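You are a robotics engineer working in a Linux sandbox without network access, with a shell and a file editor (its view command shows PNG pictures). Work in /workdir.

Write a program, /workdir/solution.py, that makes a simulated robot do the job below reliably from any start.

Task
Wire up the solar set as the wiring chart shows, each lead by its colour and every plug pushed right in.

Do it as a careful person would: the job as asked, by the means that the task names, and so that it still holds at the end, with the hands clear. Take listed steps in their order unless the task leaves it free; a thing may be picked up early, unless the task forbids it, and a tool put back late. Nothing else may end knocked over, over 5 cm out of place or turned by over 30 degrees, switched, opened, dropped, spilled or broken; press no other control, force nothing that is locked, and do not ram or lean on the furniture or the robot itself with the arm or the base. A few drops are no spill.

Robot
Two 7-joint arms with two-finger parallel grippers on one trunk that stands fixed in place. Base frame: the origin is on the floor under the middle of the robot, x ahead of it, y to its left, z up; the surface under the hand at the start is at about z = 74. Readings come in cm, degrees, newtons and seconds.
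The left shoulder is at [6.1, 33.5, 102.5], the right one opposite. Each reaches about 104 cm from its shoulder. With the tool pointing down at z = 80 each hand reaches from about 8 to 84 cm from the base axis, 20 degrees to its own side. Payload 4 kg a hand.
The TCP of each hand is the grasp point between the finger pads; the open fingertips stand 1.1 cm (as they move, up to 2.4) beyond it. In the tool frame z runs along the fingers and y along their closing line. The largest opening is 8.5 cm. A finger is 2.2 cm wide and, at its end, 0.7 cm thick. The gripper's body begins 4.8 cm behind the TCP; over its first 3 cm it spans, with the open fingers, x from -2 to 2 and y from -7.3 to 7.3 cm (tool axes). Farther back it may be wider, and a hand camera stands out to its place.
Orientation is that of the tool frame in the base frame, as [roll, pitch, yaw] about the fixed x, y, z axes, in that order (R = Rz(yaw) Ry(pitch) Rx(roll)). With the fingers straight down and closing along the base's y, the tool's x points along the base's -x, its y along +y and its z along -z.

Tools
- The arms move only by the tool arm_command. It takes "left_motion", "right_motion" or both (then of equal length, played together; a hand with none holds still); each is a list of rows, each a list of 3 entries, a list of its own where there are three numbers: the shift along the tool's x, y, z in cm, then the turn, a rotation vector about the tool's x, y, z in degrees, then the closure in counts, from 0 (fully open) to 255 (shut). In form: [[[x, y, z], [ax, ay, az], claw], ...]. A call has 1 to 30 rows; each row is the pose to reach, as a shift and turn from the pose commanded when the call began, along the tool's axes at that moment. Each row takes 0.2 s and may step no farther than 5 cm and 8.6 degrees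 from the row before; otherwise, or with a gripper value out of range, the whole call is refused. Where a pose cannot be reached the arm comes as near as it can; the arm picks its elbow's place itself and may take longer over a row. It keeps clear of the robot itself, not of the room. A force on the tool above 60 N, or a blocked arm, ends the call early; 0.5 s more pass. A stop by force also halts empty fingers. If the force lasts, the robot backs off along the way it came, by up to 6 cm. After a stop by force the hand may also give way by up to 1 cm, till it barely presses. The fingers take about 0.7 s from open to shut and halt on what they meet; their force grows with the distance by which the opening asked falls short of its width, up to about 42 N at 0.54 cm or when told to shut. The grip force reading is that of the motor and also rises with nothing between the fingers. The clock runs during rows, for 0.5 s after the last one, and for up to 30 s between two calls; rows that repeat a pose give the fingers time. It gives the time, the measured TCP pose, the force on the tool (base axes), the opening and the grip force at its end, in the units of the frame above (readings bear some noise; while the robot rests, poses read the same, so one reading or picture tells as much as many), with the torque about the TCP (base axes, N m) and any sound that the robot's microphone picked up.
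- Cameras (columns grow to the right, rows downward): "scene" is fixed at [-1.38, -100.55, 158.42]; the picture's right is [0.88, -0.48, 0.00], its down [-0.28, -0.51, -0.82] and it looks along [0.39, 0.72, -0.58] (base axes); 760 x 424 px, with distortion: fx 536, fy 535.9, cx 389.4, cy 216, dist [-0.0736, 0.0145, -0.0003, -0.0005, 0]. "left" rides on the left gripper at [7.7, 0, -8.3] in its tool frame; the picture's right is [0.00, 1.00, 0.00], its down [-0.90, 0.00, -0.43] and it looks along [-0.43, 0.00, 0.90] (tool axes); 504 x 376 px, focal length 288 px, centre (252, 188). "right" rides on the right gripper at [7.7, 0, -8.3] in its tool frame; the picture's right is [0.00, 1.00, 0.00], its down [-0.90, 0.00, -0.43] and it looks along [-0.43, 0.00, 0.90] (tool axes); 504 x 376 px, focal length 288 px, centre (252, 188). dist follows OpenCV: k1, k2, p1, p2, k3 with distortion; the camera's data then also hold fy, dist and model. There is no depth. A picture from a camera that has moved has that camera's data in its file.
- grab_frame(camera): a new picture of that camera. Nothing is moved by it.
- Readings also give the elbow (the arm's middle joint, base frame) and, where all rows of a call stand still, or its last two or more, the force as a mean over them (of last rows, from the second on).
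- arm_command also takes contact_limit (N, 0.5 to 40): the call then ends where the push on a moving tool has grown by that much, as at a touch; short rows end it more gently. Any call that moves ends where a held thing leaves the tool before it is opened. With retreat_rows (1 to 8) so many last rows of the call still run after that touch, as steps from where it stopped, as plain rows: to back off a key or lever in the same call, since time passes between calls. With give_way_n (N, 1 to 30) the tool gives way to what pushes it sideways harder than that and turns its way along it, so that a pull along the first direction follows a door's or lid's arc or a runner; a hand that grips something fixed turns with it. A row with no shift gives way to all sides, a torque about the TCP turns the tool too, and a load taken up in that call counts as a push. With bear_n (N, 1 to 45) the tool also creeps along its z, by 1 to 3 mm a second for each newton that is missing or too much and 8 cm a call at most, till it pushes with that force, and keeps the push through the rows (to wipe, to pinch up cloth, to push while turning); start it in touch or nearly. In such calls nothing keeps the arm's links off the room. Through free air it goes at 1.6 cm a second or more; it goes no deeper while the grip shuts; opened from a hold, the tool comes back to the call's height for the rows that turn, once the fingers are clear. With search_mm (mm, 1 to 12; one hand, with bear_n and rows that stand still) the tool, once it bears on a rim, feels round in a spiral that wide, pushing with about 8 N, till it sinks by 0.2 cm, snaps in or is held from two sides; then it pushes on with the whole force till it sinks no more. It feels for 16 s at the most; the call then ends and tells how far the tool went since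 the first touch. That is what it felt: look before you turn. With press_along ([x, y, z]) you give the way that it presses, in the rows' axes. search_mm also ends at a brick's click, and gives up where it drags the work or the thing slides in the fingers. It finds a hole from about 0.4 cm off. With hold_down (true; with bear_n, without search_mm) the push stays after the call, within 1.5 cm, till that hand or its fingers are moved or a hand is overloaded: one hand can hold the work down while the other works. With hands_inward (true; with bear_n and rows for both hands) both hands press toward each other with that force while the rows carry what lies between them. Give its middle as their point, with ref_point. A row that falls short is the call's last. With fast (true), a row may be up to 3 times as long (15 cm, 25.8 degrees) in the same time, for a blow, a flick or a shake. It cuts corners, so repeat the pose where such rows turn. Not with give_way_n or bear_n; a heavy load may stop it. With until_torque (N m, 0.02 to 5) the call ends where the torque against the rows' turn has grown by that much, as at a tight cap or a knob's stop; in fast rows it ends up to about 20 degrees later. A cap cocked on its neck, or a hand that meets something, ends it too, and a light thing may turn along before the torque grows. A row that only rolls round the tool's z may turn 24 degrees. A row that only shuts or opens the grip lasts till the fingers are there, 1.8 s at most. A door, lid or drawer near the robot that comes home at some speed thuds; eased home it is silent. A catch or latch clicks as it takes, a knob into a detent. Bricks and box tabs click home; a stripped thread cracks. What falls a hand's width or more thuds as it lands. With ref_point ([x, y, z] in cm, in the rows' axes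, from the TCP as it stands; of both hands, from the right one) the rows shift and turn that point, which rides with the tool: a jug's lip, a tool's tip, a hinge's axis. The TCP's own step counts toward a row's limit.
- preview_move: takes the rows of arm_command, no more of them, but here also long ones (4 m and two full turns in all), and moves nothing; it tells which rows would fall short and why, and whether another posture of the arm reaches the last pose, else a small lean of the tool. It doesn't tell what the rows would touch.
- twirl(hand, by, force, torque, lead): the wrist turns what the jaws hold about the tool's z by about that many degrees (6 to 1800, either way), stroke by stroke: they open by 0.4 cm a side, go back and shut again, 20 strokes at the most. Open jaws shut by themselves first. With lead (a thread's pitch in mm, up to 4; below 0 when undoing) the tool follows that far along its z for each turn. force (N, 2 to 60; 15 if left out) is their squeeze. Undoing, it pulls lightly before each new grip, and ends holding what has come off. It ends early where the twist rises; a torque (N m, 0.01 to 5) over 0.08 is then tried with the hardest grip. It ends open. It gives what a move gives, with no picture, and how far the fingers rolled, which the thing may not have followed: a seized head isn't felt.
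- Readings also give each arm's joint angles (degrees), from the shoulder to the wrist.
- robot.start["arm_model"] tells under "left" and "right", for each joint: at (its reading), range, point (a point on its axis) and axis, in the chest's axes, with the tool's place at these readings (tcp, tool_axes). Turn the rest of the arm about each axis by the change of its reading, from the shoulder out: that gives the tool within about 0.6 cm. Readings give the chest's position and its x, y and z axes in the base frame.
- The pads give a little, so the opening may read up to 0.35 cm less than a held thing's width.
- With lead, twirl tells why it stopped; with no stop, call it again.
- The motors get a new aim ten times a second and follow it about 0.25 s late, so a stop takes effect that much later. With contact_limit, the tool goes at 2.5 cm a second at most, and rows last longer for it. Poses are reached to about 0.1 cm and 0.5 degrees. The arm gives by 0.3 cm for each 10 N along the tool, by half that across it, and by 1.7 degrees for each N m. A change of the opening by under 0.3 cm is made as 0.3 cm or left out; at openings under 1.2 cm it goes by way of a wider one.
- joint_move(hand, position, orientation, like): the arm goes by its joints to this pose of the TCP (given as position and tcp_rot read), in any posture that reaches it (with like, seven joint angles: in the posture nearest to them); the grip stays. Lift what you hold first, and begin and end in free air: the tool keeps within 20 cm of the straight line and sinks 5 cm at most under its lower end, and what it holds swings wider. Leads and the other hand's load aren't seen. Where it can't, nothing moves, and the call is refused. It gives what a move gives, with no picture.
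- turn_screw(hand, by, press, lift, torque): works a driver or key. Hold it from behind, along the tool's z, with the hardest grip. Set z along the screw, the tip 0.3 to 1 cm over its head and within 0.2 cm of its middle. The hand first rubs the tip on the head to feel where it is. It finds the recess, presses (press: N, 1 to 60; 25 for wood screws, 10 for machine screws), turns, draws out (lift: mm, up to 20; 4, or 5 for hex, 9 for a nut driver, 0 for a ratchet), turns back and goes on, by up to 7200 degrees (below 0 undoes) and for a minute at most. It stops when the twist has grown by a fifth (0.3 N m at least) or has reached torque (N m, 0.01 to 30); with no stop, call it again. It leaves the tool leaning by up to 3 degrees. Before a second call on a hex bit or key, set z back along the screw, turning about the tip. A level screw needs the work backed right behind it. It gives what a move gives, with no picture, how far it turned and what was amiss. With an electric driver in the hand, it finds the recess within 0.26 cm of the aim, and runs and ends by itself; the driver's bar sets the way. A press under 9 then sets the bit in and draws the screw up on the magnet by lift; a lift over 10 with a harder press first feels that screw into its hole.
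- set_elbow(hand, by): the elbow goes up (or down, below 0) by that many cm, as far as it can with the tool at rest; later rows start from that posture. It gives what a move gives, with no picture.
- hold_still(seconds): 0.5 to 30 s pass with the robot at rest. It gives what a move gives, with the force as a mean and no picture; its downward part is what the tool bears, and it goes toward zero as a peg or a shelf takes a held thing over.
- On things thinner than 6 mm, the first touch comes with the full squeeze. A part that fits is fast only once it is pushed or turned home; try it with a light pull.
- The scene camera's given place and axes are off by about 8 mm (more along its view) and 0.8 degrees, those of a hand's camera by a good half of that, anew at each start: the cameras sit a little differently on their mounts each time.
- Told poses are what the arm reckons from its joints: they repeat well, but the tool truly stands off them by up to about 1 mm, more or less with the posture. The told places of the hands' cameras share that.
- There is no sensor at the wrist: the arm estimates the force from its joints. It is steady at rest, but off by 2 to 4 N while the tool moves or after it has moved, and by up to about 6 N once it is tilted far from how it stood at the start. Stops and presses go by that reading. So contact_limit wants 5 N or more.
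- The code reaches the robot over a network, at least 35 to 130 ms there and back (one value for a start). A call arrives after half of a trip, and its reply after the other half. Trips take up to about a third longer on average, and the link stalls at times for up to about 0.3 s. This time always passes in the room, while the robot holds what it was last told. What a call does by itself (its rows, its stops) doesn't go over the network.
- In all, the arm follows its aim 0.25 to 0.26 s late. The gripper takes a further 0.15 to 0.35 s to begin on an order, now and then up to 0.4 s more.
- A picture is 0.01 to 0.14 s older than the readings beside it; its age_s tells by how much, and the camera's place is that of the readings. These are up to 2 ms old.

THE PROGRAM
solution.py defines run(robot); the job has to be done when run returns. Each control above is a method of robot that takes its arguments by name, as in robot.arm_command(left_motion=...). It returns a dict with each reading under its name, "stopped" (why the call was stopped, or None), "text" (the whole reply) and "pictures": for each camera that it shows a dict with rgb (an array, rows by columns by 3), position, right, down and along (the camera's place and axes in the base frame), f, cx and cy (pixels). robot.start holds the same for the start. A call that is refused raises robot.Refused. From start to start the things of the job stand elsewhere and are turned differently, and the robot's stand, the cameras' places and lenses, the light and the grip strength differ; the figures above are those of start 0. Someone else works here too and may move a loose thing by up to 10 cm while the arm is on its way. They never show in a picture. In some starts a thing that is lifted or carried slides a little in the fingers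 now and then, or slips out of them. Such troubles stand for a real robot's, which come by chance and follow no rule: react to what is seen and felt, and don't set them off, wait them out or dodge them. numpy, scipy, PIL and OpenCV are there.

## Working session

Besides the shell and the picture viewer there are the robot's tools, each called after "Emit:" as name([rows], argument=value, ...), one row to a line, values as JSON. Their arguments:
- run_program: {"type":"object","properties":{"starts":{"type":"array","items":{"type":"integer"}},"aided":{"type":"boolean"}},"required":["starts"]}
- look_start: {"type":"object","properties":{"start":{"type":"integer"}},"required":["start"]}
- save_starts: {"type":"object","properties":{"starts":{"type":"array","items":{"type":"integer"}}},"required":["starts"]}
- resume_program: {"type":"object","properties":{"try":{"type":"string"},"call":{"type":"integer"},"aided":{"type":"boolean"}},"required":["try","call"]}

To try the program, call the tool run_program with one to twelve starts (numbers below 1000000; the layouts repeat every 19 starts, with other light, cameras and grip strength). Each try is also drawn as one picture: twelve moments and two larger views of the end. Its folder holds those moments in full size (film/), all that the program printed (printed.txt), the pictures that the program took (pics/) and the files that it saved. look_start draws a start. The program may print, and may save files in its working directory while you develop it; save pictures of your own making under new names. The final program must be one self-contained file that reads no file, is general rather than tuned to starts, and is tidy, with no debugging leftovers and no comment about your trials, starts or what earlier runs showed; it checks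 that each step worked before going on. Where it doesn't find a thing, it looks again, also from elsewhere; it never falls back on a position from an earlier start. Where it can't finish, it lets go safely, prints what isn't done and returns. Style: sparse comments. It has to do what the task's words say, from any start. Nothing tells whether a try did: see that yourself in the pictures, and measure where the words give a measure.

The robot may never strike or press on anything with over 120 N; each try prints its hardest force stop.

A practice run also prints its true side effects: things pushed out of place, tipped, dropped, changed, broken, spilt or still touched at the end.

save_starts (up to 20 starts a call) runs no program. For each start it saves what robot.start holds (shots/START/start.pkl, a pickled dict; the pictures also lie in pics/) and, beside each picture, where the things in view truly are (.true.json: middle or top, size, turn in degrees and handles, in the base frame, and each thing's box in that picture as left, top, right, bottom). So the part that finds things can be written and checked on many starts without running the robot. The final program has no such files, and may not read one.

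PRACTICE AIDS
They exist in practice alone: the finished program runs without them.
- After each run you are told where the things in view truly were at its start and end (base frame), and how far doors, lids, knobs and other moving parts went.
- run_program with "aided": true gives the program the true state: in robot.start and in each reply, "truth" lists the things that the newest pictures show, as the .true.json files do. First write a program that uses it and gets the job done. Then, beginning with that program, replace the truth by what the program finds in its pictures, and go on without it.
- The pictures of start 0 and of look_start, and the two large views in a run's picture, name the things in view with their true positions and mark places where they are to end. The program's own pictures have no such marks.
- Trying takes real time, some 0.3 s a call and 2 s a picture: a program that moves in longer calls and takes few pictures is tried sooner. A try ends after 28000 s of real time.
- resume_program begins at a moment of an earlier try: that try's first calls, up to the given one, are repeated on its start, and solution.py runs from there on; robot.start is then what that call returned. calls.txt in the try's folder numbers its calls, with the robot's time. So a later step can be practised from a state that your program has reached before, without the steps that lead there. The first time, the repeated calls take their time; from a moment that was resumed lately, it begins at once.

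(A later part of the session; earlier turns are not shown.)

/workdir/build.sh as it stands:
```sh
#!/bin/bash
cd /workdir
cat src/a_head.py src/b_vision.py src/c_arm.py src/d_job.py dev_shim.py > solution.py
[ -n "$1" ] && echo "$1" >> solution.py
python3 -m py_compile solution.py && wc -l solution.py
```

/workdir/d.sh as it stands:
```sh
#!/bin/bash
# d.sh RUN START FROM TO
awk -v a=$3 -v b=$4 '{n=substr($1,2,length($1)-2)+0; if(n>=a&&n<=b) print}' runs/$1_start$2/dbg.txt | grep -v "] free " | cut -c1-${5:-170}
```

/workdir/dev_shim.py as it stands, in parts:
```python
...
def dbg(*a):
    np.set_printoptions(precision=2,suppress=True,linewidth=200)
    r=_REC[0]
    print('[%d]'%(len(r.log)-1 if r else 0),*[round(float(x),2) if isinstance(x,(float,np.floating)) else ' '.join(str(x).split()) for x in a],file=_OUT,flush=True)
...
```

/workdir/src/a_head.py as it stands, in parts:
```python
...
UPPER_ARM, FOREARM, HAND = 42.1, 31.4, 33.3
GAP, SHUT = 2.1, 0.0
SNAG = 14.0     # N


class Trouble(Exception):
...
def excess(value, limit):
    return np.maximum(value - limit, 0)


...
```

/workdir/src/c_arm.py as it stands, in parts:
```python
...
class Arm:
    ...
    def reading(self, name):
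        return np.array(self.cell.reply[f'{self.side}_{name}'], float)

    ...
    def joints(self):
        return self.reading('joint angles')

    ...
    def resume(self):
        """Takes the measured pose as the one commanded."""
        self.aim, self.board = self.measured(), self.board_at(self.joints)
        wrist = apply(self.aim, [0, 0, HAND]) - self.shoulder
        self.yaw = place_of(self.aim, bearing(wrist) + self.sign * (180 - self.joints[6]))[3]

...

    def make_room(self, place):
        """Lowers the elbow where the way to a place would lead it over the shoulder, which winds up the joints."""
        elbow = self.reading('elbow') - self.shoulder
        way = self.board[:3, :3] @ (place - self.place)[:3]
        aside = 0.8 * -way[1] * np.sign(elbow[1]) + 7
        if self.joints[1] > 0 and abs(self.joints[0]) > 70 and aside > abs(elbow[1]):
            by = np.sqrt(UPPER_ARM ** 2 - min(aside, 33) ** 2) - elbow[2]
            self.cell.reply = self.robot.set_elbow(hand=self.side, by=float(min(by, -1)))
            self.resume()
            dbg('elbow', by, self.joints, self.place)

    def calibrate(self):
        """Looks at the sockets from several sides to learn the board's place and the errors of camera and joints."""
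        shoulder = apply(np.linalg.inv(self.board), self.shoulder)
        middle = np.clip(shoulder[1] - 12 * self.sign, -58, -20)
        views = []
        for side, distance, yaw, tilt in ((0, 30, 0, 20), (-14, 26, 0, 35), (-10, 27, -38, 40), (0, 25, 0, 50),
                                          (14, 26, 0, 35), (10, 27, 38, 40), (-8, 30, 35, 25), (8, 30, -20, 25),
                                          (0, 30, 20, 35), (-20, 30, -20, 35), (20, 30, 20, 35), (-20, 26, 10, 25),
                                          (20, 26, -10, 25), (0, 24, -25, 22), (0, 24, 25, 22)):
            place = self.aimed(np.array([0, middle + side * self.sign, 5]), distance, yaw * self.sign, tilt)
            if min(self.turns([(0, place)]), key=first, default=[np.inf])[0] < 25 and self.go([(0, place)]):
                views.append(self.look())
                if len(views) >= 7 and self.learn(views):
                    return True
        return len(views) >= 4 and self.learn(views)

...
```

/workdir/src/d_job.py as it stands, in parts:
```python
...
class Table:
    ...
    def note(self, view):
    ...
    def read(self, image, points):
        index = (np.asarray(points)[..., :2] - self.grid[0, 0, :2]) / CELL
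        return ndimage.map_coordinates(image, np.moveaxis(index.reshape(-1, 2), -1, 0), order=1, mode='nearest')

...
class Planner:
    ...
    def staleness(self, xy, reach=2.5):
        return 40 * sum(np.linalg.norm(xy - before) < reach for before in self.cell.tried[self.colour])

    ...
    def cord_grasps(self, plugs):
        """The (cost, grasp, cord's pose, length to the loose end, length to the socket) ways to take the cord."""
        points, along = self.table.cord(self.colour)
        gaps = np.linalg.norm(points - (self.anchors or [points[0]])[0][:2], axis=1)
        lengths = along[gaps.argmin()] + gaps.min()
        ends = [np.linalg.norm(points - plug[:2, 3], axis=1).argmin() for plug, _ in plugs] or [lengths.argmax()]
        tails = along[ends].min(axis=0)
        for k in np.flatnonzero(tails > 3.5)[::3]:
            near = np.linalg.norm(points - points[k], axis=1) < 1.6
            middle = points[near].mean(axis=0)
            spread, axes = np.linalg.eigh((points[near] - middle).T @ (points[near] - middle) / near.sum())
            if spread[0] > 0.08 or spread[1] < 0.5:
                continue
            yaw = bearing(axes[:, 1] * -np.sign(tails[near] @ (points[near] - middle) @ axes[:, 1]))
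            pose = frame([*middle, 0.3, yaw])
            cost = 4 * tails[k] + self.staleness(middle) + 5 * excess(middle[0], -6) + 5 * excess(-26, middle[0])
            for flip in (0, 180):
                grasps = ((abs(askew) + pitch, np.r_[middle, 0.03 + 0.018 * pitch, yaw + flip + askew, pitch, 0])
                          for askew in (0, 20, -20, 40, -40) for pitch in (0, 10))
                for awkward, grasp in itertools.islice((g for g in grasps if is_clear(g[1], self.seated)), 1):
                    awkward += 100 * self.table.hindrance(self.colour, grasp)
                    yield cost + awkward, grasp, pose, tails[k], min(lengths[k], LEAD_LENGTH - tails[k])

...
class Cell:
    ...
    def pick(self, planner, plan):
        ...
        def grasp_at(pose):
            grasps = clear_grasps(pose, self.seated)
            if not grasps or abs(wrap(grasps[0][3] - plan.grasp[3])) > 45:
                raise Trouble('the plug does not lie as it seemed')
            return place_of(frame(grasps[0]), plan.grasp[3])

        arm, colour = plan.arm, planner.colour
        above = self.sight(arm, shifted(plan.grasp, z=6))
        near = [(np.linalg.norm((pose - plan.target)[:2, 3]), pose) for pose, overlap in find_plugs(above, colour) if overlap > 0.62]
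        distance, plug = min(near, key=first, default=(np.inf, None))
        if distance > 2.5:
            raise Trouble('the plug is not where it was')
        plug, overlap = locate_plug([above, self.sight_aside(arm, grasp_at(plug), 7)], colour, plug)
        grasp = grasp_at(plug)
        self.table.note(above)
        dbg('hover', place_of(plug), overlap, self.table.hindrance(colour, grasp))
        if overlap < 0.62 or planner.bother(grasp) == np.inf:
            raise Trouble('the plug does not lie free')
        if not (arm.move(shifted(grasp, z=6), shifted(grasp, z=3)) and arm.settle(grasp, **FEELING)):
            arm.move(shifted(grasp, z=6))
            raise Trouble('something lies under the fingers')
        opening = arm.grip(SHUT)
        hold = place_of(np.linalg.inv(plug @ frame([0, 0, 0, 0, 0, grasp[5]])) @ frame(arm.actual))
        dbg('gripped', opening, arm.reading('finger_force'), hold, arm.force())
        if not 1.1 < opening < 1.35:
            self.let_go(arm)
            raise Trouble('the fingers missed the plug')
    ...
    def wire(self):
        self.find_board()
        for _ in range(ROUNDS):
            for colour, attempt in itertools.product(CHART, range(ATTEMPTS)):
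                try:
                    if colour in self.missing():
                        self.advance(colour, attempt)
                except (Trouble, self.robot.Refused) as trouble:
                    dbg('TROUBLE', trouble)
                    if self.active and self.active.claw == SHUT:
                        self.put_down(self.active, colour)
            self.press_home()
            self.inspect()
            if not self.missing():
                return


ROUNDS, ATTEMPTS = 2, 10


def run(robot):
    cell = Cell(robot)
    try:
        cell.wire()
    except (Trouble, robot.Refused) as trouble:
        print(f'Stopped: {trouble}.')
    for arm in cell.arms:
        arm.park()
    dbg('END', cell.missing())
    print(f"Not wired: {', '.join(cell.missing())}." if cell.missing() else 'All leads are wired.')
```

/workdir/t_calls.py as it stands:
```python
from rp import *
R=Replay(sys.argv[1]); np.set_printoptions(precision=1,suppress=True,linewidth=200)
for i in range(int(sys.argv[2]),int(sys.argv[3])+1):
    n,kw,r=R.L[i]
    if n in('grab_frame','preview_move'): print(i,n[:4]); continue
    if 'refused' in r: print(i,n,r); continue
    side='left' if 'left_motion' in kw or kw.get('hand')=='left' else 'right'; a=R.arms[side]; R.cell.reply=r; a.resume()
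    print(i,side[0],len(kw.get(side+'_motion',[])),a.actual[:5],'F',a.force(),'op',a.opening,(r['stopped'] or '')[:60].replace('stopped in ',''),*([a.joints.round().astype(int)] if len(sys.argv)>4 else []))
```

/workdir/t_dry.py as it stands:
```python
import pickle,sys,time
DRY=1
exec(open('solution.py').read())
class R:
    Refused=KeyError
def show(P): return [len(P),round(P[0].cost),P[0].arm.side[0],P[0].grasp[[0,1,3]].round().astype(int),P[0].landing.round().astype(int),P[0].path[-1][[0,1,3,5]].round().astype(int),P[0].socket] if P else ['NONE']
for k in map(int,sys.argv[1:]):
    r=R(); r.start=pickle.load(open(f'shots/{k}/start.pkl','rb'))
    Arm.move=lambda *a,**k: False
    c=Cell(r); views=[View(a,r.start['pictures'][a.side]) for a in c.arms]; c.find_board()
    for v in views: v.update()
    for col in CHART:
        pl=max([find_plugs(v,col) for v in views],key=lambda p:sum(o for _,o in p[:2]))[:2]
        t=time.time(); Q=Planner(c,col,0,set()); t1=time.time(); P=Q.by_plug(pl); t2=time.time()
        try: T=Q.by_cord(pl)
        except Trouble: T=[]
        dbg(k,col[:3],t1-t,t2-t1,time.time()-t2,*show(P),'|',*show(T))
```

```bash
cd /workdir; python3 - <<'E'
p='src/c_arm.py'; s=open(p).read()
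a=s.index('    def make_room(self'); b=s.index('    def calibrate(self')
s=s[:a]+'''    def make_room(self, place):
        """Lowers the elbow where the way to a place would lead it over the shoulder, which winds up the joints."""
        _, aside, height = self.reading('elbow') - self.shoulder
        wanted = min(7 - 0.8 * np.sign(aside) * (place - self.place)[1], 30)
        if self.joints[1] > 0 and abs(self.joints[0]) > 70 and wanted > abs(aside) + 1:
            by = min(np.sqrt(UPPER_ARM ** 2 - wanted ** 2) - height, -1.0)
            self.cell.reply = self.robot.set_elbow(hand=self.side, by=float(by))
            self.resume()
            dbg('elbow', by, self.joints, self.place)

'''+s[b:]
open(p,'w').write(s)

p='src/d_job.py'; s=open(p).read()
def rep(a,b):
    global s
    assert s.count(a)==1,a
    s=s.replace(a,b)
rep('''        grasp = grasp_at(plug)
        self.table.note(above)
''','''        grasp = grasp_at(plug)
        if colour == 'black':
            # Its shadow can make it seem higher than it lies.
            grasp[2] = max(grasp[2] - 0.5, 0.06 + 0.019 * abs(grasp[4]) + 0.025 * abs(grasp[5]))
        self.table.note(above)
''')
rep('''            cost = 4 * tails[k] + self.staleness(middle) + 5 * excess(middle[0], -6) + 5 * excess(-26, middle[0])
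''','''            cost = 4 * tails[k] + 6 * excess(tails[k], 15) + self.staleness(middle) + 5 * excess(abs(middle[0] + 16), 10)
''')
rep('''ROUNDS, ATTEMPTS = 2, 10


''','')
rep("except (Trouble, self.robot.Refused) as trouble:\n                    dbg('TROUBLE', trouble)","except (Trouble, ValueError, self.robot.Refused) as trouble:\n                    dbg('TROUBLE', trouble if isinstance(trouble, Trouble) else repr(trouble))")
rep("except (Trouble, robot.Refused) as trouble:","except (Trouble, ValueError, robot.Refused) as trouble:")
open(p,'w').write(s)
p='src/a_head.py'; s=open(p).read()
rep("SNAG = 14.0     # N\n","SNAG = 14.0     # N\nROUNDS, ATTEMPTS = 3, 10\n")
open(p,'w').write(s)
E
./build.sh; export OMP_NUM_THREADS=1 OPENBLAS_NUM_THREADS=1; python3 t_dry.py 0 | cut -c1-200; rm -rf runs/011_* runs/012_* runs/01[5-9]_* runs/02[0-7]_*; df -h /workdir | tail -1
```

```text
1350 solution.py
[0] board 9.37 [62.69 31.15 0. -1. ]
[0] 0 yel 0.47 0.16 0.42 8 63 l [ -8 -14 104] [-20 3] [ -8 -20 0 0] controller solar | 8 64 l [ -8 -17 252] [-9 4] [-13 4 180 0] None
[0] 0 ora 0.49 0.16 0.43 8 92 r [ -8 -31 -282] [-22 -65] [ -8 -45 0 0] fuse hub 1 | 8 81 l [ -8 -34 257] [-9 4] [-13 4 180 0] None
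[0] 0 red 0.52 0.17 0.46 8 61 l [-13 -34 119] [-20 2] [ -8 -24 0 0] controller batt | 8 97 r [-11 -37 -61] [-13 -60] [ -17 -60 -180 0] None
[0] 0 whi 0.53 0.32 0.43 8 57 r [ -25 -29 -243] [-20 -61] [ -8 -35 0 0] bed lamp in | 8 80 r [-24 -33 -69] [-13 -60] [ -17 -60 -180 0] None
[0] 0 bla 0.53 0.11 0.21 8 75 r [ -7 -65 -258] [-20 -60] [ -8 -28 0 0] controller load | 8 130 r [ -6 -70 -48] [-13 -56] [ -17 -56 -140 0] None
[0] 0 gre 0.45 0.18 0.24 8 94 r [ -17 -68 -235] [-18 -56] [ -8 -78 0 0] tap pump in | 8 70 r [ -15 -71 -236] [-18 -84] [ -18 -88 -270 0] None
[0] 0 blu 0.51 0.27 0.4 8 161 l [-17 -4 87] [-13 -8] [-13 -8 0 0] None | 8 93 l [-12 -7 266] [-13 8] [-17 8 180 0] None
/dev/vda        252G  2.0G   80G   3% /
```

Emit:
run_program(starts=[38,44,45,46,49,51,52,53,54,55,56,47], aided=true)

```text
start 38: the program ran to its end; ended at 1592 s after 973 calls; force stops 0; side effects: none; picture: runs/028_start38/film.png
truly, at the start (base frame, cm): yellow lead middle [55.1, 7.5, 74.3]; yellow plug middle [53.9, 17.8, 74.6], turned 19.0 degrees; yellow plug middle [58.0, 18.8, 74.6], turned -170.0 degrees; red lead middle [53.1, -15.4, 74.5]; red plug middle [45.4, -4.7, 74.6], turned 27.0 degrees; red plug middle [49.4, -3.3, 74.6], turned 14.0 degrees; black lead middle [57.6, -46.8, 74.5]; black plug middle [54.7, -33.7, 74.6], turned -170.0 degrees; black plug middle [59.2, -34.6, 74.6], turned -172.0 degrees; white lead middle [43.1, -8.6, 74.2]; white plug middle [36.7, 2.4, 74.6], turned -164.0 degrees; white plug middle [40.5, 4.2, 74.6], turned 35.0 degrees; blue lead middle [47.0, 14.5, 74.3]; blue plug middle [46.0, 27.5, 74.6], turned 168.0 degrees; blue plug middle [50.1, 27.1, 74.6], turned 98.0 degrees; orange lead middle [54.3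, -13.3, 74.3]
truly, at the end (base frame, cm): yellow lead middle [49.7, 21.2, 77.0]; yellow plug middle [60.6, 10.8, 79.0], turned 89.0 degrees; yellow plug middle [60.6, 31.0, 79.0], turned 91.0 degrees; red lead middle [50.3, 12.6, 77.6]; red plug middle [60.6, 7.0, 79.0], turned 89.0 degrees; red plug middle [60.6, 19.5, 79.0], turned 90.0 degrees; black lead middle [48.5, -3.3, 76.4]; black plug middle [60.6, 3.2, 79.0], turned 88.0 degrees; black plug middle [60.6, -10.8, 79.0], turned 97.0 degrees; white lead middle [48.5, -9.8, 76.5]; white plug middle [60.6, -4.0, 79.0], turned -87.0 degrees; white plug middle [60.6, -17.8, 79.0], turned 90.0 degrees; blue lead middle [48.8, -27.7, 77.3]; blue plug middle [60.6, -31.5, 79.0], turned -90.0 degrees; blue plug middle [60.6, -24.8, 79.0], turned -89.0 degrees; orange lead middle [52.9, -27.2, 77.2]
All leads are wired.
wall 2439 s, cpu 45 s

start 44: the program ran to its end; ended at 1130 s after 705 calls; force stops 0; side effects: none; picture: runs/028_start44/film.png
truly, at the start (base frame, cm): yellow lead middle [62.2, 24.0, 74.3]; yellow plug middle [62.9, 36.9, 74.6], turned -6.0 degrees; yellow plug middle [67.0, 36.0, 74.6], turned 158.0 degrees; red lead middle [61.3, -0.8, 74.3]; red plug middle [54.7, 10.4, 74.6], turned -174.0 degrees; red plug middle [58.6, 11.9, 74.6], turned -173.0 degrees; black lead middle [62.6, -30.1, 74.4]; black plug middle [63.6, -17.3, 74.6], turned -18.0 degrees; black plug middle [68.5, -18.3, 74.6], turned -38.0 degrees; white lead middle [46.1, 2.3, 74.3]; white plug middle [45.3, 15.2, 74.6], turned 150.0 degrees; white plug middle [49.5, 14.8, 74.6], turned 20.0 degrees; blue lead middle [45.8, 23.4, 74.2]; blue plug middle [51.3, 35.1, 74.6], turned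 -34.0 degrees; blue plug middle [54.7, 32.7, 74.6], turned -34.0 degrees; orange lead middle [65.5, -7.1, 74.6]
truly, at the end (base frame, cm): yellow lead middle [61.8, 34.8, 77.3]; yellow plug middle [70.6, 46.0, 79.0], turned 90.0 degrees; yellow plug middle [70.6, 25.8, 79.0], turned -49.0 degrees; red lead middle [61.5, 23.5, 76.3]; red plug middle [70.6, 34.5, 79.0], turned -90.0 degrees; red plug middle [70.6, 22.0, 79.0], turned 90.0 degrees; black lead middle [60.7, 10.0, 76.9]; black plug middle [70.6, 18.2, 79.0], turned 90.0 degrees; black plug middle [70.6, 4.2, 79.0], turned -90.0 degrees; white lead middle [58.4, 4.2, 76.4]; white plug middle [70.6, 11.0, 79.0], turned -89.0 degrees; white plug middle [70.6, -2.8, 79.0], turned -90.0 degrees; blue lead middle [58.1, -13.8, 76.7]; blue plug middle [70.6, -9.8, 79.0], turned -90.0 degrees; blue plug middle [70.6, -16.5, 79.0], turned -90.0 degrees; orange lead middle [60.2, -11.4, 76.3]
All leads are wired.
wall 1699 s, cpu 31 s

start 45: the program ran to its end; ended at 1000 s after 640 calls; force stops 0; side effects: none; picture: runs/028_start45/film.png
truly, at the start (base frame, cm): yellow lead middle [56.4, 13.4, 74.3]; yellow plug middle [52.1, 25.6, 74.6], turned 16.0 degrees; yellow plug middle [56.2, 26.4, 74.6], turned -179.0 degrees; red lead middle [48.7, -5.9, 74.3]; red plug middle [50.9, 6.4, 74.6], turned 145.0 degrees; red plug middle [53.8, 6.2, 74.6], turned -7.0 degrees; black lead middle [57.4, -39.5, 74.3]; black plug middle [57.1, -26.5, 74.6], turned 158.0 degrees; black plug middle [61.2, -27.2, 74.6], turned 173.0 degrees; white lead middle [40.6, -0.5, 74.4]; white plug middle [40.3, 12.0, 74.6], turned -30.0 degrees; white plug middle [44.7, 11.6, 74.6], turned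 163.0 degrees; blue lead middle [60.8, 26.5, 74.3]; blue plug middle [54.9, 38.0, 74.6], turned -169.0 degrees; blue plug middle [58.9, 39.3, 74.6], turned 111.0 degrees; orange lead middle [52.9, -12.3, 74.3]
truly, at the end (base frame, cm): yellow lead middle [54.6, 26.6, 76.8]; yellow plug middle [65.6, 15.8, 79.0], turned 88.0 degrees; yellow plug middle [65.6, 36.0, 79.0], turned 90.0 degrees; red lead middle [54.9, 17.1, 76.8]; red plug middle [65.6, 24.5, 79.0], turned -84.0 degrees; red plug middle [65.6, 12.0, 79.0], turned 90.0 degrees; black lead middle [57.7, 2.1, 77.4]; black plug middle [65.6, 8.2, 79.0], turned -80.0 degrees; black plug middle [65.6, -5.8, 79.0], turned -90.0 degrees; white lead middle [53.3, -5.9, 77.0]; white plug middle [65.6, -12.8, 79.0], turned 90.0 degrees; white plug middle [65.6, 1.0, 79.0], turned 90.0 degrees; blue lead middle [55.2, -19.1, 76.7]; blue plug middle [65.6, -26.5, 79.0], turned -90.0 degrees; blue plug middle [65.6, -19.8, 79.0], turned -90.0 degrees; orange lead middle [59.7, -21.4, 76.8]
All leads are wired.
wall 1483 s, cpu 23 s

start 46: the program ran to its end; ended at 1238 s after 716 calls; force stops 0; side effects: none; picture: runs/028_start46/film.png
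truly, at the start (base frame, cm): yellow lead middle [57.3, 2.7, 74.3]; yellow plug middle [58.2, 15.6, 74.6], turned -4.0 degrees; yellow plug middle [62.3, 14.7, 74.6], turned 158.0 degrees; red lead middle [57.7, -23.0, 74.4]; red plug middle [49.9, -12.5, 74.6], turned 31.0 degrees; red plug middle [54.2, -10.6, 74.6], turned -87.0 degrees; black lead middle [62.6, -46.3, 74.2]; black plug middle [58.0, -34.4, 74.6], turned -176.0 degrees; black plug middle [62.1, -33.2, 74.6], turned 138.0 degrees; white lead middle [40.9, -10.4, 74.2]; white plug middle [41.9, 2.5, 74.6], turned 150.0 degrees; white plug middle [46.0, 1.5, 74.6], turned -2.0 degrees; blue lead middle [54.7, 17.0, 74.2]; blue plug middle [53.0, 29.5, 74.6], turned -177.0 degrees; blue plug middle [57.2, 30.0, 74.6], turned 49.0 degrees; orange lead middle [58.8, -13.5, 74.3]
truly, at the end (base frame, cm): yellow lead middle [54.1, 15.3, 76.8]; yellow plug middle [65.6, 5.8, 79.0], turned 90.0 degrees; yellow plug middle [65.6, 26.0, 79.0], turned 90.0 degrees; red lead middle [53.5, 9.5, 76.4]; red plug middle [65.6, 14.5, 79.0], turned 89.0 degrees; red plug middle [65.6, 2.0, 79.0], turned 90.0 degrees; black lead middle [53.5, -7.4, 76.8]; black plug middle [65.6, -1.8, 79.0], turned 101.0 degrees; black plug middle [65.6, -15.8, 79.0], turned 90.0 degrees; white lead middle [61.1, -11.9, 77.4]; white plug middle [65.6, -22.8, 79.0], turned 93.0 degrees; white plug middle [65.6, -9.0, 79.0], turned 87.0 degrees; blue lead middle [56.3, -27.5, 77.8]; blue plug middle [65.6, -36.5, 79.0], turned 90.0 degrees; blue plug middle [65.6, -29.8, 79.0], turned 90.0 degrees; orange lead middle [61.3, -30.3, 77.3]
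All leads are wired.
wall 1756 s, cpu 29 s

start 49: the program ran to its end; ended at 1100 s after 681 calls; force stops 0; side effects: none; picture: runs/028_start49/film.png
truly, at the start (base frame, cm): yellow lead middle [54.7, 32.5, 74.3]; yellow plug middle [54.2, 45.4, 74.6], turned -1.0 degrees; yellow plug middle [58.4, 44.9, 74.6], turned 163.0 degrees; red lead middle [46.4, -3.8, 74.3]; red plug middle [44.6, 8.9, 74.6], turned -9.0 degrees; red plug middle [48.7, 8.0, 74.6], turned 85.0 degrees; black lead middle [57.0, -29.1, 74.2]; black plug middle [53.4, -16.9, 74.6], turned -175.0 degrees; black plug middle [57.5, -16.0, 74.6], turned 19.0 degrees; white lead middle [43.0, 10.7, 74.3]; white plug middle [38.0, 22.7, 74.6], turned 168.0 degrees; white plug middle [42.1, 23.6, 74.6], turned 36.0 degrees; blue lead middle [34.9, 35.6, 74.2]; blue plug middle [39.6, 47.6, 74.6], turned -30.0 degrees; blue plug middle [43.2, 45.5, 74.6], turned -30.0 degrees; orange lead middle [52.9, 6.1, 74.2]
truly, at the end (base frame, cm): yellow lead middle [51.2, 35.5, 76.4]; yellow plug middle [60.6, 46.0, 79.0], turned -98.0 degrees; red lead middle [48.6, 27.3, 76.5]; red plug middle [60.6, 34.5, 79.0], turned 90.0 degrees; white lead middle [48.8, 4.6, 77.4]; blue lead middle [48.1, -14.2, 76.7]; blue plug middle [60.6, -9.8, 79.0], turned -84.0 degrees; blue plug middle [60.6, -16.5, 79.0], turned -89.0 degrees; orange lead middle [52.7, -12.3, 76.9]; orange plug middle [60.6, -24.5, 79.0], turned 90.0 degrees; green lead middle [50.8, -17.4, 77.3]; green plug middle [60.6, -32.5, 79.0], turned 94.0 degrees
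All leads are wired.
wall 1545 s, cpu 28 s

start 51: the program ran to its end; ended at 1234 s after 764 calls; force stops 0; side effects: none; picture: runs/028_start51/film.png
truly, at the start (base frame, cm): yellow lead middle [68.1, 24.6, 74.2]; yellow plug middle [63.2, 36.2, 74.6], turned 24.0 degrees; yellow plug middle [67.2, 37.7, 74.6], turned -164.0 degrees; red lead middle [60.2, -12.7, 74.3]; red plug middle [54.0, -1.3, 74.6], turned -167.0 degrees; red plug middle [57.9, 0.1, 74.6], turned 177.0 degrees; black lead middle [62.7, -32.3, 74.3]; black plug middle [62.1, -19.3, 74.6], turned -68.0 degrees; black plug middle [66.3, -19.8, 74.6], turned -2.0 degrees; white lead middle [53.4, -0.8, 74.3]; white plug middle [47.5, 10.8, 74.6], turned 19.0 degrees; white plug middle [51.5, 11.9, 74.6], turned 19.0 degrees; blue lead middle [56.2, 12.6, 74.3]; blue plug middle [47.8, 22.5, 74.6], turned -156.0 degrees; blue plug middle [51.4, 24.6, 74.6], turned 125.0 degrees; orange lead middle [68.2, -10.0, 74.7]
truly, at the end (base frame, cm): yellow lead middle [59.6, 26.3, 77.1]; yellow plug middle [70.6, 15.8, 79.0], turned 91.0 degrees; yellow plug middle [70.6, 36.0, 79.0], turned 90.0 degrees; red lead middle [58.4, 17.2, 76.8]; red plug middle [70.6, 24.5, 79.0], turned -92.0 degrees; red plug middle [70.6, 12.0, 79.0], turned 79.0 degrees; black lead middle [58.4, 0.6, 76.9]; black plug middle [70.6, 8.2, 79.0], turned -90.0 degrees; black plug middle [70.6, -5.8, 79.0], turned -89.0 degrees; white lead middle [59.3, -6.4, 77.4]; white plug middle [70.6, -12.8, 79.0], turned -90.0 degrees; white plug middle [70.6, 1.0, 79.0], turned 90.0 degrees; blue lead middle [58.8, -20.6, 76.9]; blue plug middle [70.6, -26.5, 79.0], turned -89.0 degrees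; blue plug middle [70.6, -19.8, 79.0], turned -90.0 degrees; orange lead middle [59.8, -21.1, 76.7]
All leads are wired.
wall 1867 s, cpu 30 s

start 52: the program ran to its end; ended at 1216 s after 743 calls; force stops 1, the hardest at 60 N; side effects: none; picture: runs/028_start52/film.png
truly, at the start (base frame, cm): yellow lead middle [63.5, 8.7, 74.2]; yellow plug middle [58.5, 19.7, 74.6], turned 35.0 degrees; yellow plug middle [62.2, 21.9, 74.6], turned -155.0 degrees; red lead middle [47.0, -18.2, 74.3]; red plug middle [51.0, -5.7, 74.6], turned -102.0 degrees; red plug middle [54.5, -7.8, 74.6], turned 126.0 degrees; black lead middle [58.3, -42.5, 74.3]; black plug middle [57.8, -29.5, 74.6], turned 155.0 degrees; black plug middle [61.9, -30.0, 74.6], turned 11.0 degrees; white lead middle [46.4, -5.4, 74.3]; white plug middle [42.4, 6.7, 74.6], turned -165.0 degrees; white plug middle [45.9, 7.6, 74.6], turned -171.0 degrees; blue lead middle [54.9, 21.4, 74.3]; blue plug middle [55.5, 34.3, 74.6], turned 162.0 degrees; blue plug middle [59.6, 33.5, 74.6], turned 80.0 degrees; orange lead middle [62.4, -18.1, 74.3]
truly, at the end (base frame, cm): yellow lead middle [55.2, 21.1, 77.8]; yellow plug middle [65.6, 10.8, 79.0], turned -90.0 degrees; yellow plug middle [65.6, 31.0, 79.0], turned 90.0 degrees; red lead middle [54.2, 12.5, 76.9]; red plug middle [65.6, 7.0, 79.0], turned -91.0 degrees; red plug middle [65.6, 19.5, 79.0], turned -105.0 degrees; black lead middle [53.4, -3.3, 76.9]; black plug middle [65.6, 3.2, 79.0], turned 100.0 degrees; black plug middle [65.6, -10.8, 79.0], turned 90.0 degrees; white lead middle [53.7, -10.0, 76.5]; white plug middle [65.6, -17.8, 79.0], turned -90.0 degrees; white plug middle [65.6, -4.0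, 79.0], turned -79.0 degrees; blue lead middle [53.6, -25.2, 77.5]; blue plug middle [65.6, -24.8, 79.0], turned 90.0 degrees; blue plug middle [65.6, -31.5, 79.0], turned 90.0 degrees; orange lead middle [59.5, -24.6, 76.1]
All leads are wired.
wall 1749 s, cpu 33 s

start 53: the program ran to its end; ended at 1188 s after 730 calls; force stops 0; side effects: none; picture: runs/028_start53/film.png
truly, at the start (base frame, cm): yellow lead middle [65.3, 22.5, 74.3]; yellow plug middle [62.2, 35.0, 74.6], turned 10.0 degrees; yellow plug middle [66.4, 35.4, 74.6], turned 178.0 degrees; red lead middle [54.8, -7.0, 74.3]; red plug middle [54.7, 5.9, 74.6], turned 171.0 degrees; red plug middle [58.8, 5.3, 74.6], turned 171.0 degrees; black lead middle [66.6, -32.9, 74.3]; black plug middle [64.1, -20.2, 74.6], turned 162.0 degrees; black plug middle [68.3, -20.0, 74.6], turned 23.0 degrees; white lead middle [55.0, -17.1, 74.6]; white plug middle [47.2, -6.2, 74.6], turned -148.0 degrees; white plug middle [51.4, -5.3, 74.7], turned -136.0 degrees; blue lead middle [54.0, 20.7, 74.3]; blue plug middle [51.8, 33.5, 74.6], turned 175.0 degrees; blue plug middle [56.0, 33.5, 74.6], turned 94.0 degrees; orange lead middle [68.5, -6.5, 74.2]
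truly, at the end (base frame, cm): yellow lead middle [59.4, 26.4, 76.5]; yellow plug middle [70.6, 15.8, 79.0], turned 44.0 degrees; yellow plug middle [70.6, 36.0, 79.0], turned 90.0 degrees; red lead middle [59.8, 16.6, 76.7]; red plug middle [70.6, 24.5, 79.0], turned 88.0 degrees; red plug middle [70.5, 12.0, 79.1], turned 95.0 degrees; black lead middle [58.5, 2.6, 77.1]; black plug middle [70.6, 8.2, 79.0], turned 90.0 degrees; black plug middle [70.6, -5.8, 79.0], turned 90.0 degrees; white lead middle [58.4, -6.1, 76.6]; white plug middle [70.6, 1.0, 79.0], turned 90.0 degrees; white plug middle [70.6, -12.8, 79.0], turned 90.0 degrees; blue lead middle [58.3, -21.3, 76.8]; blue plug middle [70.6, -19.8, 79.0], turned 92.0 degrees; blue plug middle [70.6, -26.5, 79.0], turned 92.0 degrees; orange lead middle [60.1, -20.8, 76.2]
All leads are wired.
wall 1753 s, cpu 29 s

start 54: the program ran to its end; ended at 1257 s after 806 calls; force stops 0; side effects: none; picture: runs/028_start54/film.png
truly, at the start (base frame, cm): yellow lead middle [44.6, 13.7, 74.4]; yellow plug middle [41.4, 26.3, 74.6], turned -179.0 degrees; yellow plug middle [46.5, 26.5, 74.6], turned -179.0 degrees; red lead middle [45.5, -13.9, 74.4]; red plug middle [44.7, -0.9, 74.6], turned -9.0 degrees; red plug middle [48.8, -1.8, 74.6], turned -7.0 degrees; black lead middle [50.6, -37.9, 74.4]; black plug middle [52.7, -25.5, 74.6], turned -35.0 degrees; black plug middle [57.5, -26.4, 74.6], turned -56.0 degrees; white lead middle [37.2, -10.5, 74.3]; white plug middle [36.4, 2.4, 74.6], turned 161.0 degrees; white plug middle [40.6, 2.0, 74.6], turned 7.0 degrees; blue lead middle [41.6, 22.3, 74.2]; blue plug middle [42.0, 36.0, 74.6], turned 158.0 degrees; blue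 plug middle [45.9, 33.7, 74.6], turned 173.0 degrees; orange lead middle [52.9, -4.7, 74.3]
truly, at the end (base frame, cm): yellow lead middle [51.4, 23.2, 77.9]; yellow plug middle [60.6, 36.0, 79.0], turned -91.0 degrees; yellow plug middle [60.6, 15.8, 79.0], turned 90.0 degrees; red lead middle [48.8, 16.9, 77.5]; red plug middle [60.6, 12.0, 79.0], turned 89.0 degrees; red plug middle [60.6, 24.5, 79.0], turned 93.0 degrees; black lead middle [48.6, 0.8, 77.0]; black plug middle [60.6, -5.8, 79.0], turned 90.0 degrees; black plug middle [60.6, 8.2, 79.0], turned -90.0 degrees; white lead middle [50.8, -1.5, 77.1]; white plug middle [60.6, -12.8, 79.0], turned 92.0 degrees; white plug middle [60.6, 1.0, 79.0], turned 90.0 degrees; blue lead middle [48.2, -24.5, 76.9]; blue plug middle [60.6, -19.8, 79.0], turned -90.0 degrees; blue plug middle [60.6, -26.5, 79.0], turned -91.0 degrees; orange lead middle [52.1, -22.0, 77.3]
All leads are wired.
wall 1930 s, cpu 32 s

start 55: the program ran to its end; ended at 1879 s after 1156 calls; force stops 0; side effects: none; picture: runs/028_start55/film.png
truly, at the start (base frame, cm): yellow lead middle [63.4, 15.6, 74.2]; yellow plug middle [58.8, 27.2, 74.6], turned 25.0 degrees; yellow plug middle [62.8, 28.8, 74.6], turned -163.0 degrees; red lead middle [53.9, -14.8, 74.3]; red plug middle [50.3, -2.3, 74.6], turned 171.0 degrees; red plug middle [54.5, -1.8, 74.6], turned 168.0 degrees; black lead middle [59.0, -38.4, 74.3]; black plug middle [57.7, -25.4, 74.6], turned 169.0 degrees; black plug middle [62.5, -25.9, 74.6], turned 4.0 degrees; white lead middle [45.1, -8.5, 74.3]; white plug middle [42.9, 4.4, 74.7], turned -143.0 degrees; white plug middle [48.3, 4.3, 74.6], turned 2.0 degrees; blue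 lead middle [46.1, 11.7, 74.3]; blue plug middle [47.6, 24.5, 74.6], turned 157.0 degrees; blue plug middle [51.7, 23.4, 74.6], turned 37.0 degrees; orange lead middle [61.0, -15.3, 74.3]
truly, at the end (base frame, cm): yellow lead middle [54.6, 21.4, 76.9]; yellow plug middle [65.6, 10.8, 79.0], turned -103.0 degrees; yellow plug middle [65.6, 31.0, 79.0], turned 90.0 degrees; red lead middle [53.6, 13.6, 77.6]; red plug middle [65.6, 7.0, 79.0], turned -73.0 degrees; red plug middle [65.6, 19.5, 79.0], turned 90.0 degrees; black lead middle [54.4, -2.5, 77.1]; black plug middle [65.6, 3.2, 79.0], turned -112.0 degrees; black plug middle [65.6, -10.8, 79.0], turned 89.0 degrees; white lead middle [54.8, -10.8, 76.2]; white plug middle [65.6, -17.8, 79.0], turned -90.0 degrees; white plug middle [65.6, -4.0, 79.0], turned -93.0 degrees; blue lead middle [53.5, -27.0, 76.7]; blue plug middle [65.6, -24.8, 79.0], turned 89.0 degrees; blue plug middle [65.6, -31.5, 79.0], turned 89.0 degrees; orange lead middle [55.2, -26.1, 77.5]
All leads are wired.
wall 2644 s, cpu 44 s

start 56: the program ran to its end; ended at 1173 s after 720 calls; force stops 0; side effects: none; picture: runs/028_start56/film.png
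truly, at the start (base frame, cm): yellow lead middle [59.3, 11.8, 74.2]; yellow plug middle [58.1, 22.3, 74.6], turned 142.0 degrees; yellow plug middle [61.9, 24.1, 74.6], turned -160.0 degrees; red lead middle [52.8, -17.9, 74.3]; red plug middle [50.8, -5.1, 74.6], turned 172.0 degrees; red plug middle [55.0, -5.1, 74.6], turned 167.0 degrees; black lead middle [58.3, -41.4, 74.3]; black plug middle [58.5, -28.4, 74.6], turned 156.0 degrees; black plug middle [62.6, -29.1, 74.6], turned 3.0 degrees; white lead middle [40.5, -12.3, 74.2]; white plug middle [43.2, 0.4, 74.6], turned -20.0 degrees; white plug middle [47.1, -1.1, 74.6], turned -20.0 degrees; blue lead middle [54.7, 20.7, 74.3]; blue plug middle [58.1, 31.9, 74.6], turned 172.0 degrees; blue plug middle [62.3, 31.5, 74.6], turned 9.0 degrees; orange lead middle [63.1, -10.5, 74.2]
truly, at the end (base frame, cm): yellow lead middle [56.1, 20.1, 77.8]; yellow plug middle [65.6, 10.8, 79.0], turned -127.0 degrees; yellow plug middle [65.6, 31.0, 79.0], turned 90.0 degrees; red lead middle [53.8, 12.6, 77.3]; red plug middle [65.6, 19.5, 79.0], turned -89.0 degrees; black lead middle [53.6, -5.6, 77.2]; black plug middle [65.6, -10.8, 79.0], turned -93.0 degrees; black plug middle [65.6, 3.2, 79.0], turned -80.0 degrees; white lead middle [54.5, -9.4, 76.9]; white plug middle [65.6, -17.8, 79.0], turned -91.0 degrees; white plug middle [65.6, -4.0, 79.0], turned 90.0 degrees; blue lead middle [54.5, -23.7, 76.6]; blue plug middle [65.6, -24.8, 79.0], turned 91.0 degrees; blue plug middle [65.6, -31.5, 79.0], turned 167.0 degrees; orange lead middle [59.2, -26.9, 77.0]; orange plug middle [65.6, -14.3, 79.0], turned -90.0 degrees
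All leads are wired.
wall 1698 s, cpu 30 s

start 47: the program ran to its end; ended at 1099 s after 674 calls; force stops 0; side effects: none; picture: runs/028_start47/film.png
truly, at the start (base frame, cm): yellow lead middle [50.6, 26.6, 74.3]; yellow plug middle [48.5, 39.1, 74.6], turned 179.0 degrees; yellow plug middle [52.7, 39.6, 74.6], turned 179.0 degrees; red lead middle [41.9, -2.0, 74.3]; red plug middle [36.5, 10.4, 74.6], turned -38.0 degrees; red plug middle [42.6, 10.7, 74.6], turned 179.0 degrees; black lead middle [45.8, -30.3, 74.3]; black plug middle [49.0, -17.8, 74.6], turned 143.0 degrees; black plug middle [52.9, -19.5, 74.6], turned -11.0 degrees; white lead middle [36.6, 5.0, 74.3]; white plug middle [35.7, 17.9, 74.6], turned 168.0 degrees; white plug middle [40.0, 17.5, 74.6], turned 2.0 degrees; blue lead middle [46.2, 26.8, 74.3]; blue plug middle [39.6, 37.8, 74.6], turned 25.0 degrees; blue plug middle [42.7, 39.2, 74.6], turned 22.0 degrees; orange lead middle [53.2, 2.1, 74.2]
truly, at the end (base frame, cm): yellow lead middle [45.6, 36.4, 80.2]; yellow plug middle [55.6, 46.0, 79.0], turned 97.0 degrees; red lead middle [48.7, 23.8, 77.1]; black lead middle [43.6, 10.9, 77.6]; black plug middle [55.6, 18.2, 79.0], turned 91.0 degrees; white lead middle [43.4, 4.0, 76.4]; white plug middle [55.6, -2.8, 79.0], turned -90.0 degrees; blue lead middle [43.7, -15.0, 77.0]; blue plug middle [55.6, -16.5, 79.0], turned 90.0 degrees; blue plug middle [55.6, -9.8, 79.0], turned 90.0 degrees; orange lead middle [47.9, -12.2, 76.9]; orange plug middle [55.6, 0.7, 79.0], turned -43.0 degrees; orange plug middle [55.6, -24.5, 79.0], turned 91.0 degrees; green lead middle [45.5, -18.7, 76.9]; green plug middle [55.6, -32.5, 79.0],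 turned -90.0 degrees; green plug middle [55.6, -6.3, 79.0], turned -122.0 degrees
All leads are wired.
wall 1571 s, cpu 26 s
```

```bash
cd /workdir; export OMP_NUM_THREADS=1 OPENBLAS_NUM_THREADS=1; rm -rf src_v5; cp -r src src_v5; python3 sm.py 028 2>&1 | grep -v "END \[\]" | cut -c1-700; grep -c "shove 10" runs/028_*/dbg.txt | cut -d_ -f2 | tr '\n' ' '; grep -h "noshove\|Error" runs/028_*/dbg.txt; grep -c "] elbow" runs/028_*/dbg.txt | cut -d: -f2 | tr '\n' ' '; cat t_depth.py; python3 t_depth.py 028
```

```text
028_start38 | YEL ok ok | ORA ok TUG@118 !not_lie_free@166+ TUG@182 ok | RED TUG@227 ok !not_lie_free@288 TUG@294 TUG@315 ok | WHI ok ok | BLA TUG@427 !not_lie_free@434 TUG@444 ok ok | GRE TUG@524 TUG@547 TUG@570 ok ok | BLU ok !not_lie_free@685 ANEW@694 ok !not_lie_free@728 TUG@735 !STOPPED:stopped in row 5 (right hand): the force@745 !cord_is_caught@749 ANEW@755 ok ok  
028_start44 | YEL ok ok | ORA TUG@116 ok ok | RED ok ok | WHI ok ok | BLA !not_lie_free@311 !as_it_seemed@319 TUG@325 (empty) TUG@345 ok ok | GRE ok ok | BLU ok ok  
028_start45 | YEL ok ok | ORA ok ok | RED ok ok | WHI ok ok | BLA ok ok | GRE NOSNAP@359(0.55) ok | BLU NOSNAP@425(0.65) ok  
028_start46 | YEL TUG@33 ok ok | ORA !not_lie_free@139 ok ok | RED ok ok | WHI ok ok | BLA ok NOSNAP@368(-0.62) NOSNAP@372(-1.05) NOSNAP@376(-1.07) !not_go_home@377 ok | GRE ok ok | BLU move ok NOSNAP@536(-0.59) ok  
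028_start47 | YEL ok ok | ORA ok ok | RED ok ok | WHI ok ok | BLA TUG@286 ok ok | GRE ok ok | BLU ok TUG@461 ok  
028_start49 | YEL ok ok | ORA ok ok | RED TUG@142 ok ok | WHI ok ok | BLA TUG@296 ok ok | GRE ok ok | BLU ok TUG@464 ok  
028_start51 | YEL NOSNAP@48(0.7) ok | ORA ok ok | RED ok ok | WHI ok ok | BLA !as_it_seemed@302+ TUG@317 ok ok | GRE ok ok | BLU TUG@475 TUG@509 ok ok  
028_start52 | YEL !not_lie_free@33 TUG@41 ok ok | ORA ok ok | RED ok ok | WHI ok ok | BLA TUG@316 ok ok | GRE ok ok | BLU move !not_lie_free@458 move !STOPPED:stopped in row 1 (right hand): the force@495 !not_be_carried@499 ok TUG@535 ok  
028_start53 | YEL ok ok | ORA ok TUG@139 ok | RED ok ok | WHI TUG@243 TUG@264 TUG@286 ok ok | BLA ok ok | GRE ok ok | BLU move ok ok  
028_start54 | YEL TUG@33 ok NOSNAP@102(-0.63) NOSNAP@107(-0.77) NOSNAP@113(0.54) !not_go_home@125 ok | ORA ok move ok | RED ok ok | WHI ok ok | BLA !cannot_be_taken@390 TUG@396 ok !where_it_was@448+ ANEW@461 ok NOSNAP@501(-0.89) ok | GRE NOSNAP@540(0.44) ok | BLU ok ok  
028_start55 | YEL ok NOSNAP@72(-0.72) ok | ORA ok !cannot_be_taken@149 ANEW@164 ok !was_not_seen@195 !cannot_be_taken@204 ANEW@216 ok !not_lie_free@246 !was_not_seen@258 ANEW@273 ok !cannot_be_taken@305 | RED ok ok | WHI !not_lie_free@375 ok ok | BLA NOSNAP@465(0.73) ok | GRE TUG@516 ok !not_lie_free@573+ TUG@590 ok | BLU TUG@639 ok ok  | ORA TUG@888 !where_it_was@894 TUG@909 !STOPPED:stopped in row 16 (right hand): the forc@919 !cord_is_caught@923 ANEW@929 ok ok  
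028_start56 | YEL ok ok | ORA ok ok | RED ok ok | WHI ok ok | BLA !as_it_seemed@293 TUG@299 !where_it_was@305 TUG@313 ok ok | GRE ok TUG@423 ok | BLU move ok ok  
start38/dbg.txt:0 start44/dbg.txt:0 start45/dbg.txt:2 start46/dbg.txt:0 start47/dbg.txt:0 start49/dbg.txt:0 start51/dbg.txt:1 start52/dbg.txt:0 start53/dbg.txt:0 start54/dbg.txt:2 start55/dbg.txt:1 start56/dbg.txt:0 [124] noshove 0.77
2 1 1 0 1 2 1 1 0 3 0 1 from rp import *
import glob
for d in sorted(glob.glob(f'runs/{sys.argv[1]}_*')):
    r=d.split('/')[1]; R=Replay(r); arm=[a for a in R.cell.arms if np.any(a.camera_error)][0]; H={s:[] for s in SOCKETS}
    for i,(n,kw,rep) in enumerate(R.L):
        for x in rep.get('truth',[]):
            if x['name'].endswith('plug') and n=='grab_frame':
                c=apply(np.linalg.inv(arm.board),x['centre'])
                for s,p in SOCKETS.items():
                    if abs(c[1]-p[1])<.6 and abs(c[2]-5)<.6 and c[0]>-2.6: H[s].append((i,c[0],x['tilt']))
    m=np.median([h[-1][1] for h in H.values() if h])
    print(r[4:],round(m,2),[(s,[(i,round(float(v-m),2),t) for j,(i,v,t) in enumerate(h) if j==0 or abs(v-h[j-1][1])>.05][-4:]) for s,h in H.items() if h and h[-1][1]<m-.12])
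start38 -1.22 []
start44 -1.22 []
start45 -1.15 []
start46 -1.3 []
start47 -1.27 []
start49 -1.25 []
start51 -1.24 []
start52 -1.22 []
start53 -1.35 []
start54 -1.26 []
start55 -1.31 []
start56 -1.18 []
```

```bash
cd /workdir; export OMP_NUM_THREADS=1 OPENBLAS_NUM_THREADS=1; ./d.sh 028 52 480 500 150; python3 t_calls.py 028_start52 490 500 j; echo; ./d.sh 028 54 90 126 140; echo; grep "controller batt" runs/028_start53/dbg.txt | cut -c1-150; ./d.sh 028 55 135 306 130 | grep -v "push\|after\|pull\|PLUG\|top"
```

```text
[484] plan 130.13 right [-13. -28. -48. 0.] [-12. -75.8] [ -8. -56. 0. 0.] fuse hub 4
[490] hover [-12.2 -28.85 0.6 -47.71 -0. 0. ] 0.81 0.09
[494] gripped 1.15 42.7 [-0.33 -0.12 0.1 -0.15 12.41 -0.24] [-1.31 -4.48 10.01]
[495] STOPPED stopped in row 1 (right hand): the force on the tool passed its limit at 60 N (the readings are from after the
[499] carried False 2.11 [ 0.3 -1.3 -0.9] 835.8
[499] TROUBLE the plug could not be carried
490 grab
491 r 6 [-12.2 -28.6   3.4 -47.8  12. ] F [ 0.4 -2.4  0.2] op 2.04  [ 29  57 -28  70  40  64  66]
492 r 6 [-12.2 -28.6   0.5 -47.8  12.1] F [ 3.  -1.4  1.2] op 2.04  [ 30  59 -27  71  41  60  65]
493 r 4 [-12.3 -28.6   0.4 -47.7  12.2] F [ 4.9 -0.8  3.2] op 2.08  [ 30  59 -27  71  41  60  64]
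494 r 1 [-12.5 -28.7   0.7 -47.9  12.4] F [-1.3 -4.5 10. ] op 1.15  [ 30  59 -27  71  41  61  64]
495 r 8 [-12.5 -28.8   0.8 -47.9  12.6] F [ 1.5 -1.5 -0.1] op 0.24 row 1 (right hand): the force on the tool passed  [ 30  59 -27  71  41  61  64]
496 r 5 [-12.4 -28.5   0.9 -47.8  12.1] F [ 1.2 -2.1 -1.5] op 0.24  [ 30  59 -27  71  41  61  65]
497 r 2 [-12.4 -28.3   1.  -47.8  12.1] F [ 0.5 -1.3 -1.1] op 0.24  [ 30  59 -27  70  40  62  65]
498 r 1 [-12.4 -28.3   1.1 -47.8  12.1] F [ 0.8 -1.4 -0.8] op 2.11  [ 30  59 -27  70  40  62  65]
499 r 5 [-13.5 -28.4   7.1 -47.8  12.1] F [ 0.3 -1.3 -0.9] op 2.11  [ 30  53 -29  70  38  67  66]
500 prev

[92] hover [-16.69 -28.33 0.6 -83.18 -0. 0. ] 0.79 0.02
[95] gripped 1.21 32.6 [-0.39 -0.1 -0.25 -0.21 11.95 0.06] [-0.5 0.1 4.6]
[98] carried True 1.21 [0.5 0.1 0.4] 162.0
[101] push 7 [-0.65 0. 0.11 0.06 0.05 0.3 ] [-7. 0.51 2.09] False 1.21
[102] push 13 [-0.63 0.01 0.12 -0.24 -0.05 0.3 ] [-14.3 2.21 3.28] False 1.21
[106] push 7 [-0.77 0.04 0.13 0.16 -0.25 -0.19] [-9.6 2.41 3.89] False 1.21
[107] push 13 [-0.77 0.05 0.14 -0.02 -0.35 -0.09] [-14.3 2.72 2.38] False 1.21
[110] push 7 [-0.64 0.01 0.02 -0.08 -0.35 0.1 ] [-6.8 1.41 0.89] False 1.21
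[111] push 13 [-0.41 -0.03 0.15 0.18 -0.35 -0.09] [-9.6 1.01 1.38] False 1.21
[112] push 19 [-0.07 -0.03 0.3 -0.16 -0.25 -0.29] [-18.6 2.32 2.67] False 1.21
[113] push 25 [ 0.54 -0.04 0.43 -0.08 0.15 0.1 ] [-20.11 0.32 3.76] False 1.16
[120] shove 10 [-0.91 -0.04 0.08 0.01 -0.6 0. ] [-11.2 -0.09 2.48] False 0.59
[121] shove 20 [-0.84 -0.14 0.18 -0.21 -0.3 -0.19] [-21.71 0.62 3.26] False 0.59
[122] shove 27 [-0.71 -0.14 0.18 -0.31 -0.2 -0.19] [-28. 0.23 2.45] False 0.65
[123] shove 34 [-0.32 -0.14 0.13 -0.5 0.1 -0.09] [-28.5 -0.36 -1.45] False 0.71
[124] shove 41 [-0.19 -0.17 0.12 0.15 -0.2 -0.59] [-35.1 2.35 0.14] False 0.77
[124] noshove 0.77
[125] TROUBLE the plug did not go home

[216] plan 28.85 left [-19. -34. 289. 0.] [ -1.73 -24. ] [ -8. -24. 0. 0.] controller batt
[591] press controller batt [-0.02 0.01 0. 0.13 -0.19 0.21] [-12.8 0.78 -0.2 ] 1.16 False
[592] press controller batt [-0.01 0.03 -0.02 -0.37 0.11 0.21] [-19.7 0.67 -1.8 ] 1.16 False
[593] press controller batt [ 0. 0.03 -0.01 -0.37 0.11 0.21] [-21.9 1.37 -1.11] 1.16 False
[593] pressed controller batt 1.2
[140] find orange -65.3
[143] find orange -83
[146] find orange -39
[149] find orange -17
[149] ANEW
[149] TUG
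[149] TROUBLE the orange lead cannot be taken
[152] find orange -39.0 [-14.6 -41.1 167.5 0.62]
[155] find orange -17
[158] find orange -61
[161] find orange -83
[161] ANEW
[164] plan 40.24 right [ -2. -45. 0. 0.] [-22. -41.5] [ -8. -70. 0. 0.] door lamp in
[176] carried True 1.2 [-0.4 0.5 2.4] 277.2
[189] find orange -41.5 [-17.5 -42.8 -94.8 0.58]
[192] find orange -61 [ -3.4 -71.2 159.7 0.61]
[195] find orange -83
[195] ANEW
[195] TUG
[195] TROUBLE the orange lead was not seen
[198] find orange -53.7
[201] find orange -39 [ -3.4 -73.9 158. 0.59]
[204] find orange -83
[204] ANEW
[204] TUG
[204] TROUBLE the orange lead cannot be taken
[207] find orange -38.4
[210] find orange -61 [ -4. -70.6 -55.6 0.66]
[213] find orange -83
[213] ANEW
[216] plan 28.2 right [ -2. -70. 0. 0.] [-20. -68.3] [ -8. -45. 0. 0.] fuse hub 1
[227] carried True 1.2 [-1.9 -0. 1.8] 354.6
[239] find orange -68.3 [-17.9 -67.2 -97.3 0.66]
[242] plan 9.73 right [-18. -67. -97. 0.] [ -1.73 -70.5 ] [ -8. -70. 0. 0.] door lamp in
[246] hover [-17.84 -67.81 0.69 -96.02 -3. 0.02] 0.36 0.2
[246] TROUBLE the plug does not lie free
[249] find orange -62.4
[252] find orange -83
[255] find orange -39
[258] find orange -17
[258] ANEW
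[258] TUG
[258] TROUBLE the orange lead was not seen
[261] find orange -40.5
[264] find orange -61 [-17.9 -66.8 89.7 0.6]
[267] find orange -17
[270] find orange -83
[270] ANEW
[273] plan 50.3 right [ -2. -45. 0. 0.] [-24. -65.3] [ -8. -45. 0. 0.] fuse hub 1
[284] carried True 1.2 [-1.3 -0.8 2. ] 441.5
[296] find orange -65.3
[299] find orange -83
[302] find orange -39 [-14.5 -41.3 171.9 0.62]
[305] find orange -17
[305] ANEW
[305] TUG
[305] TROUBLE the orange lead cannot be taken
```

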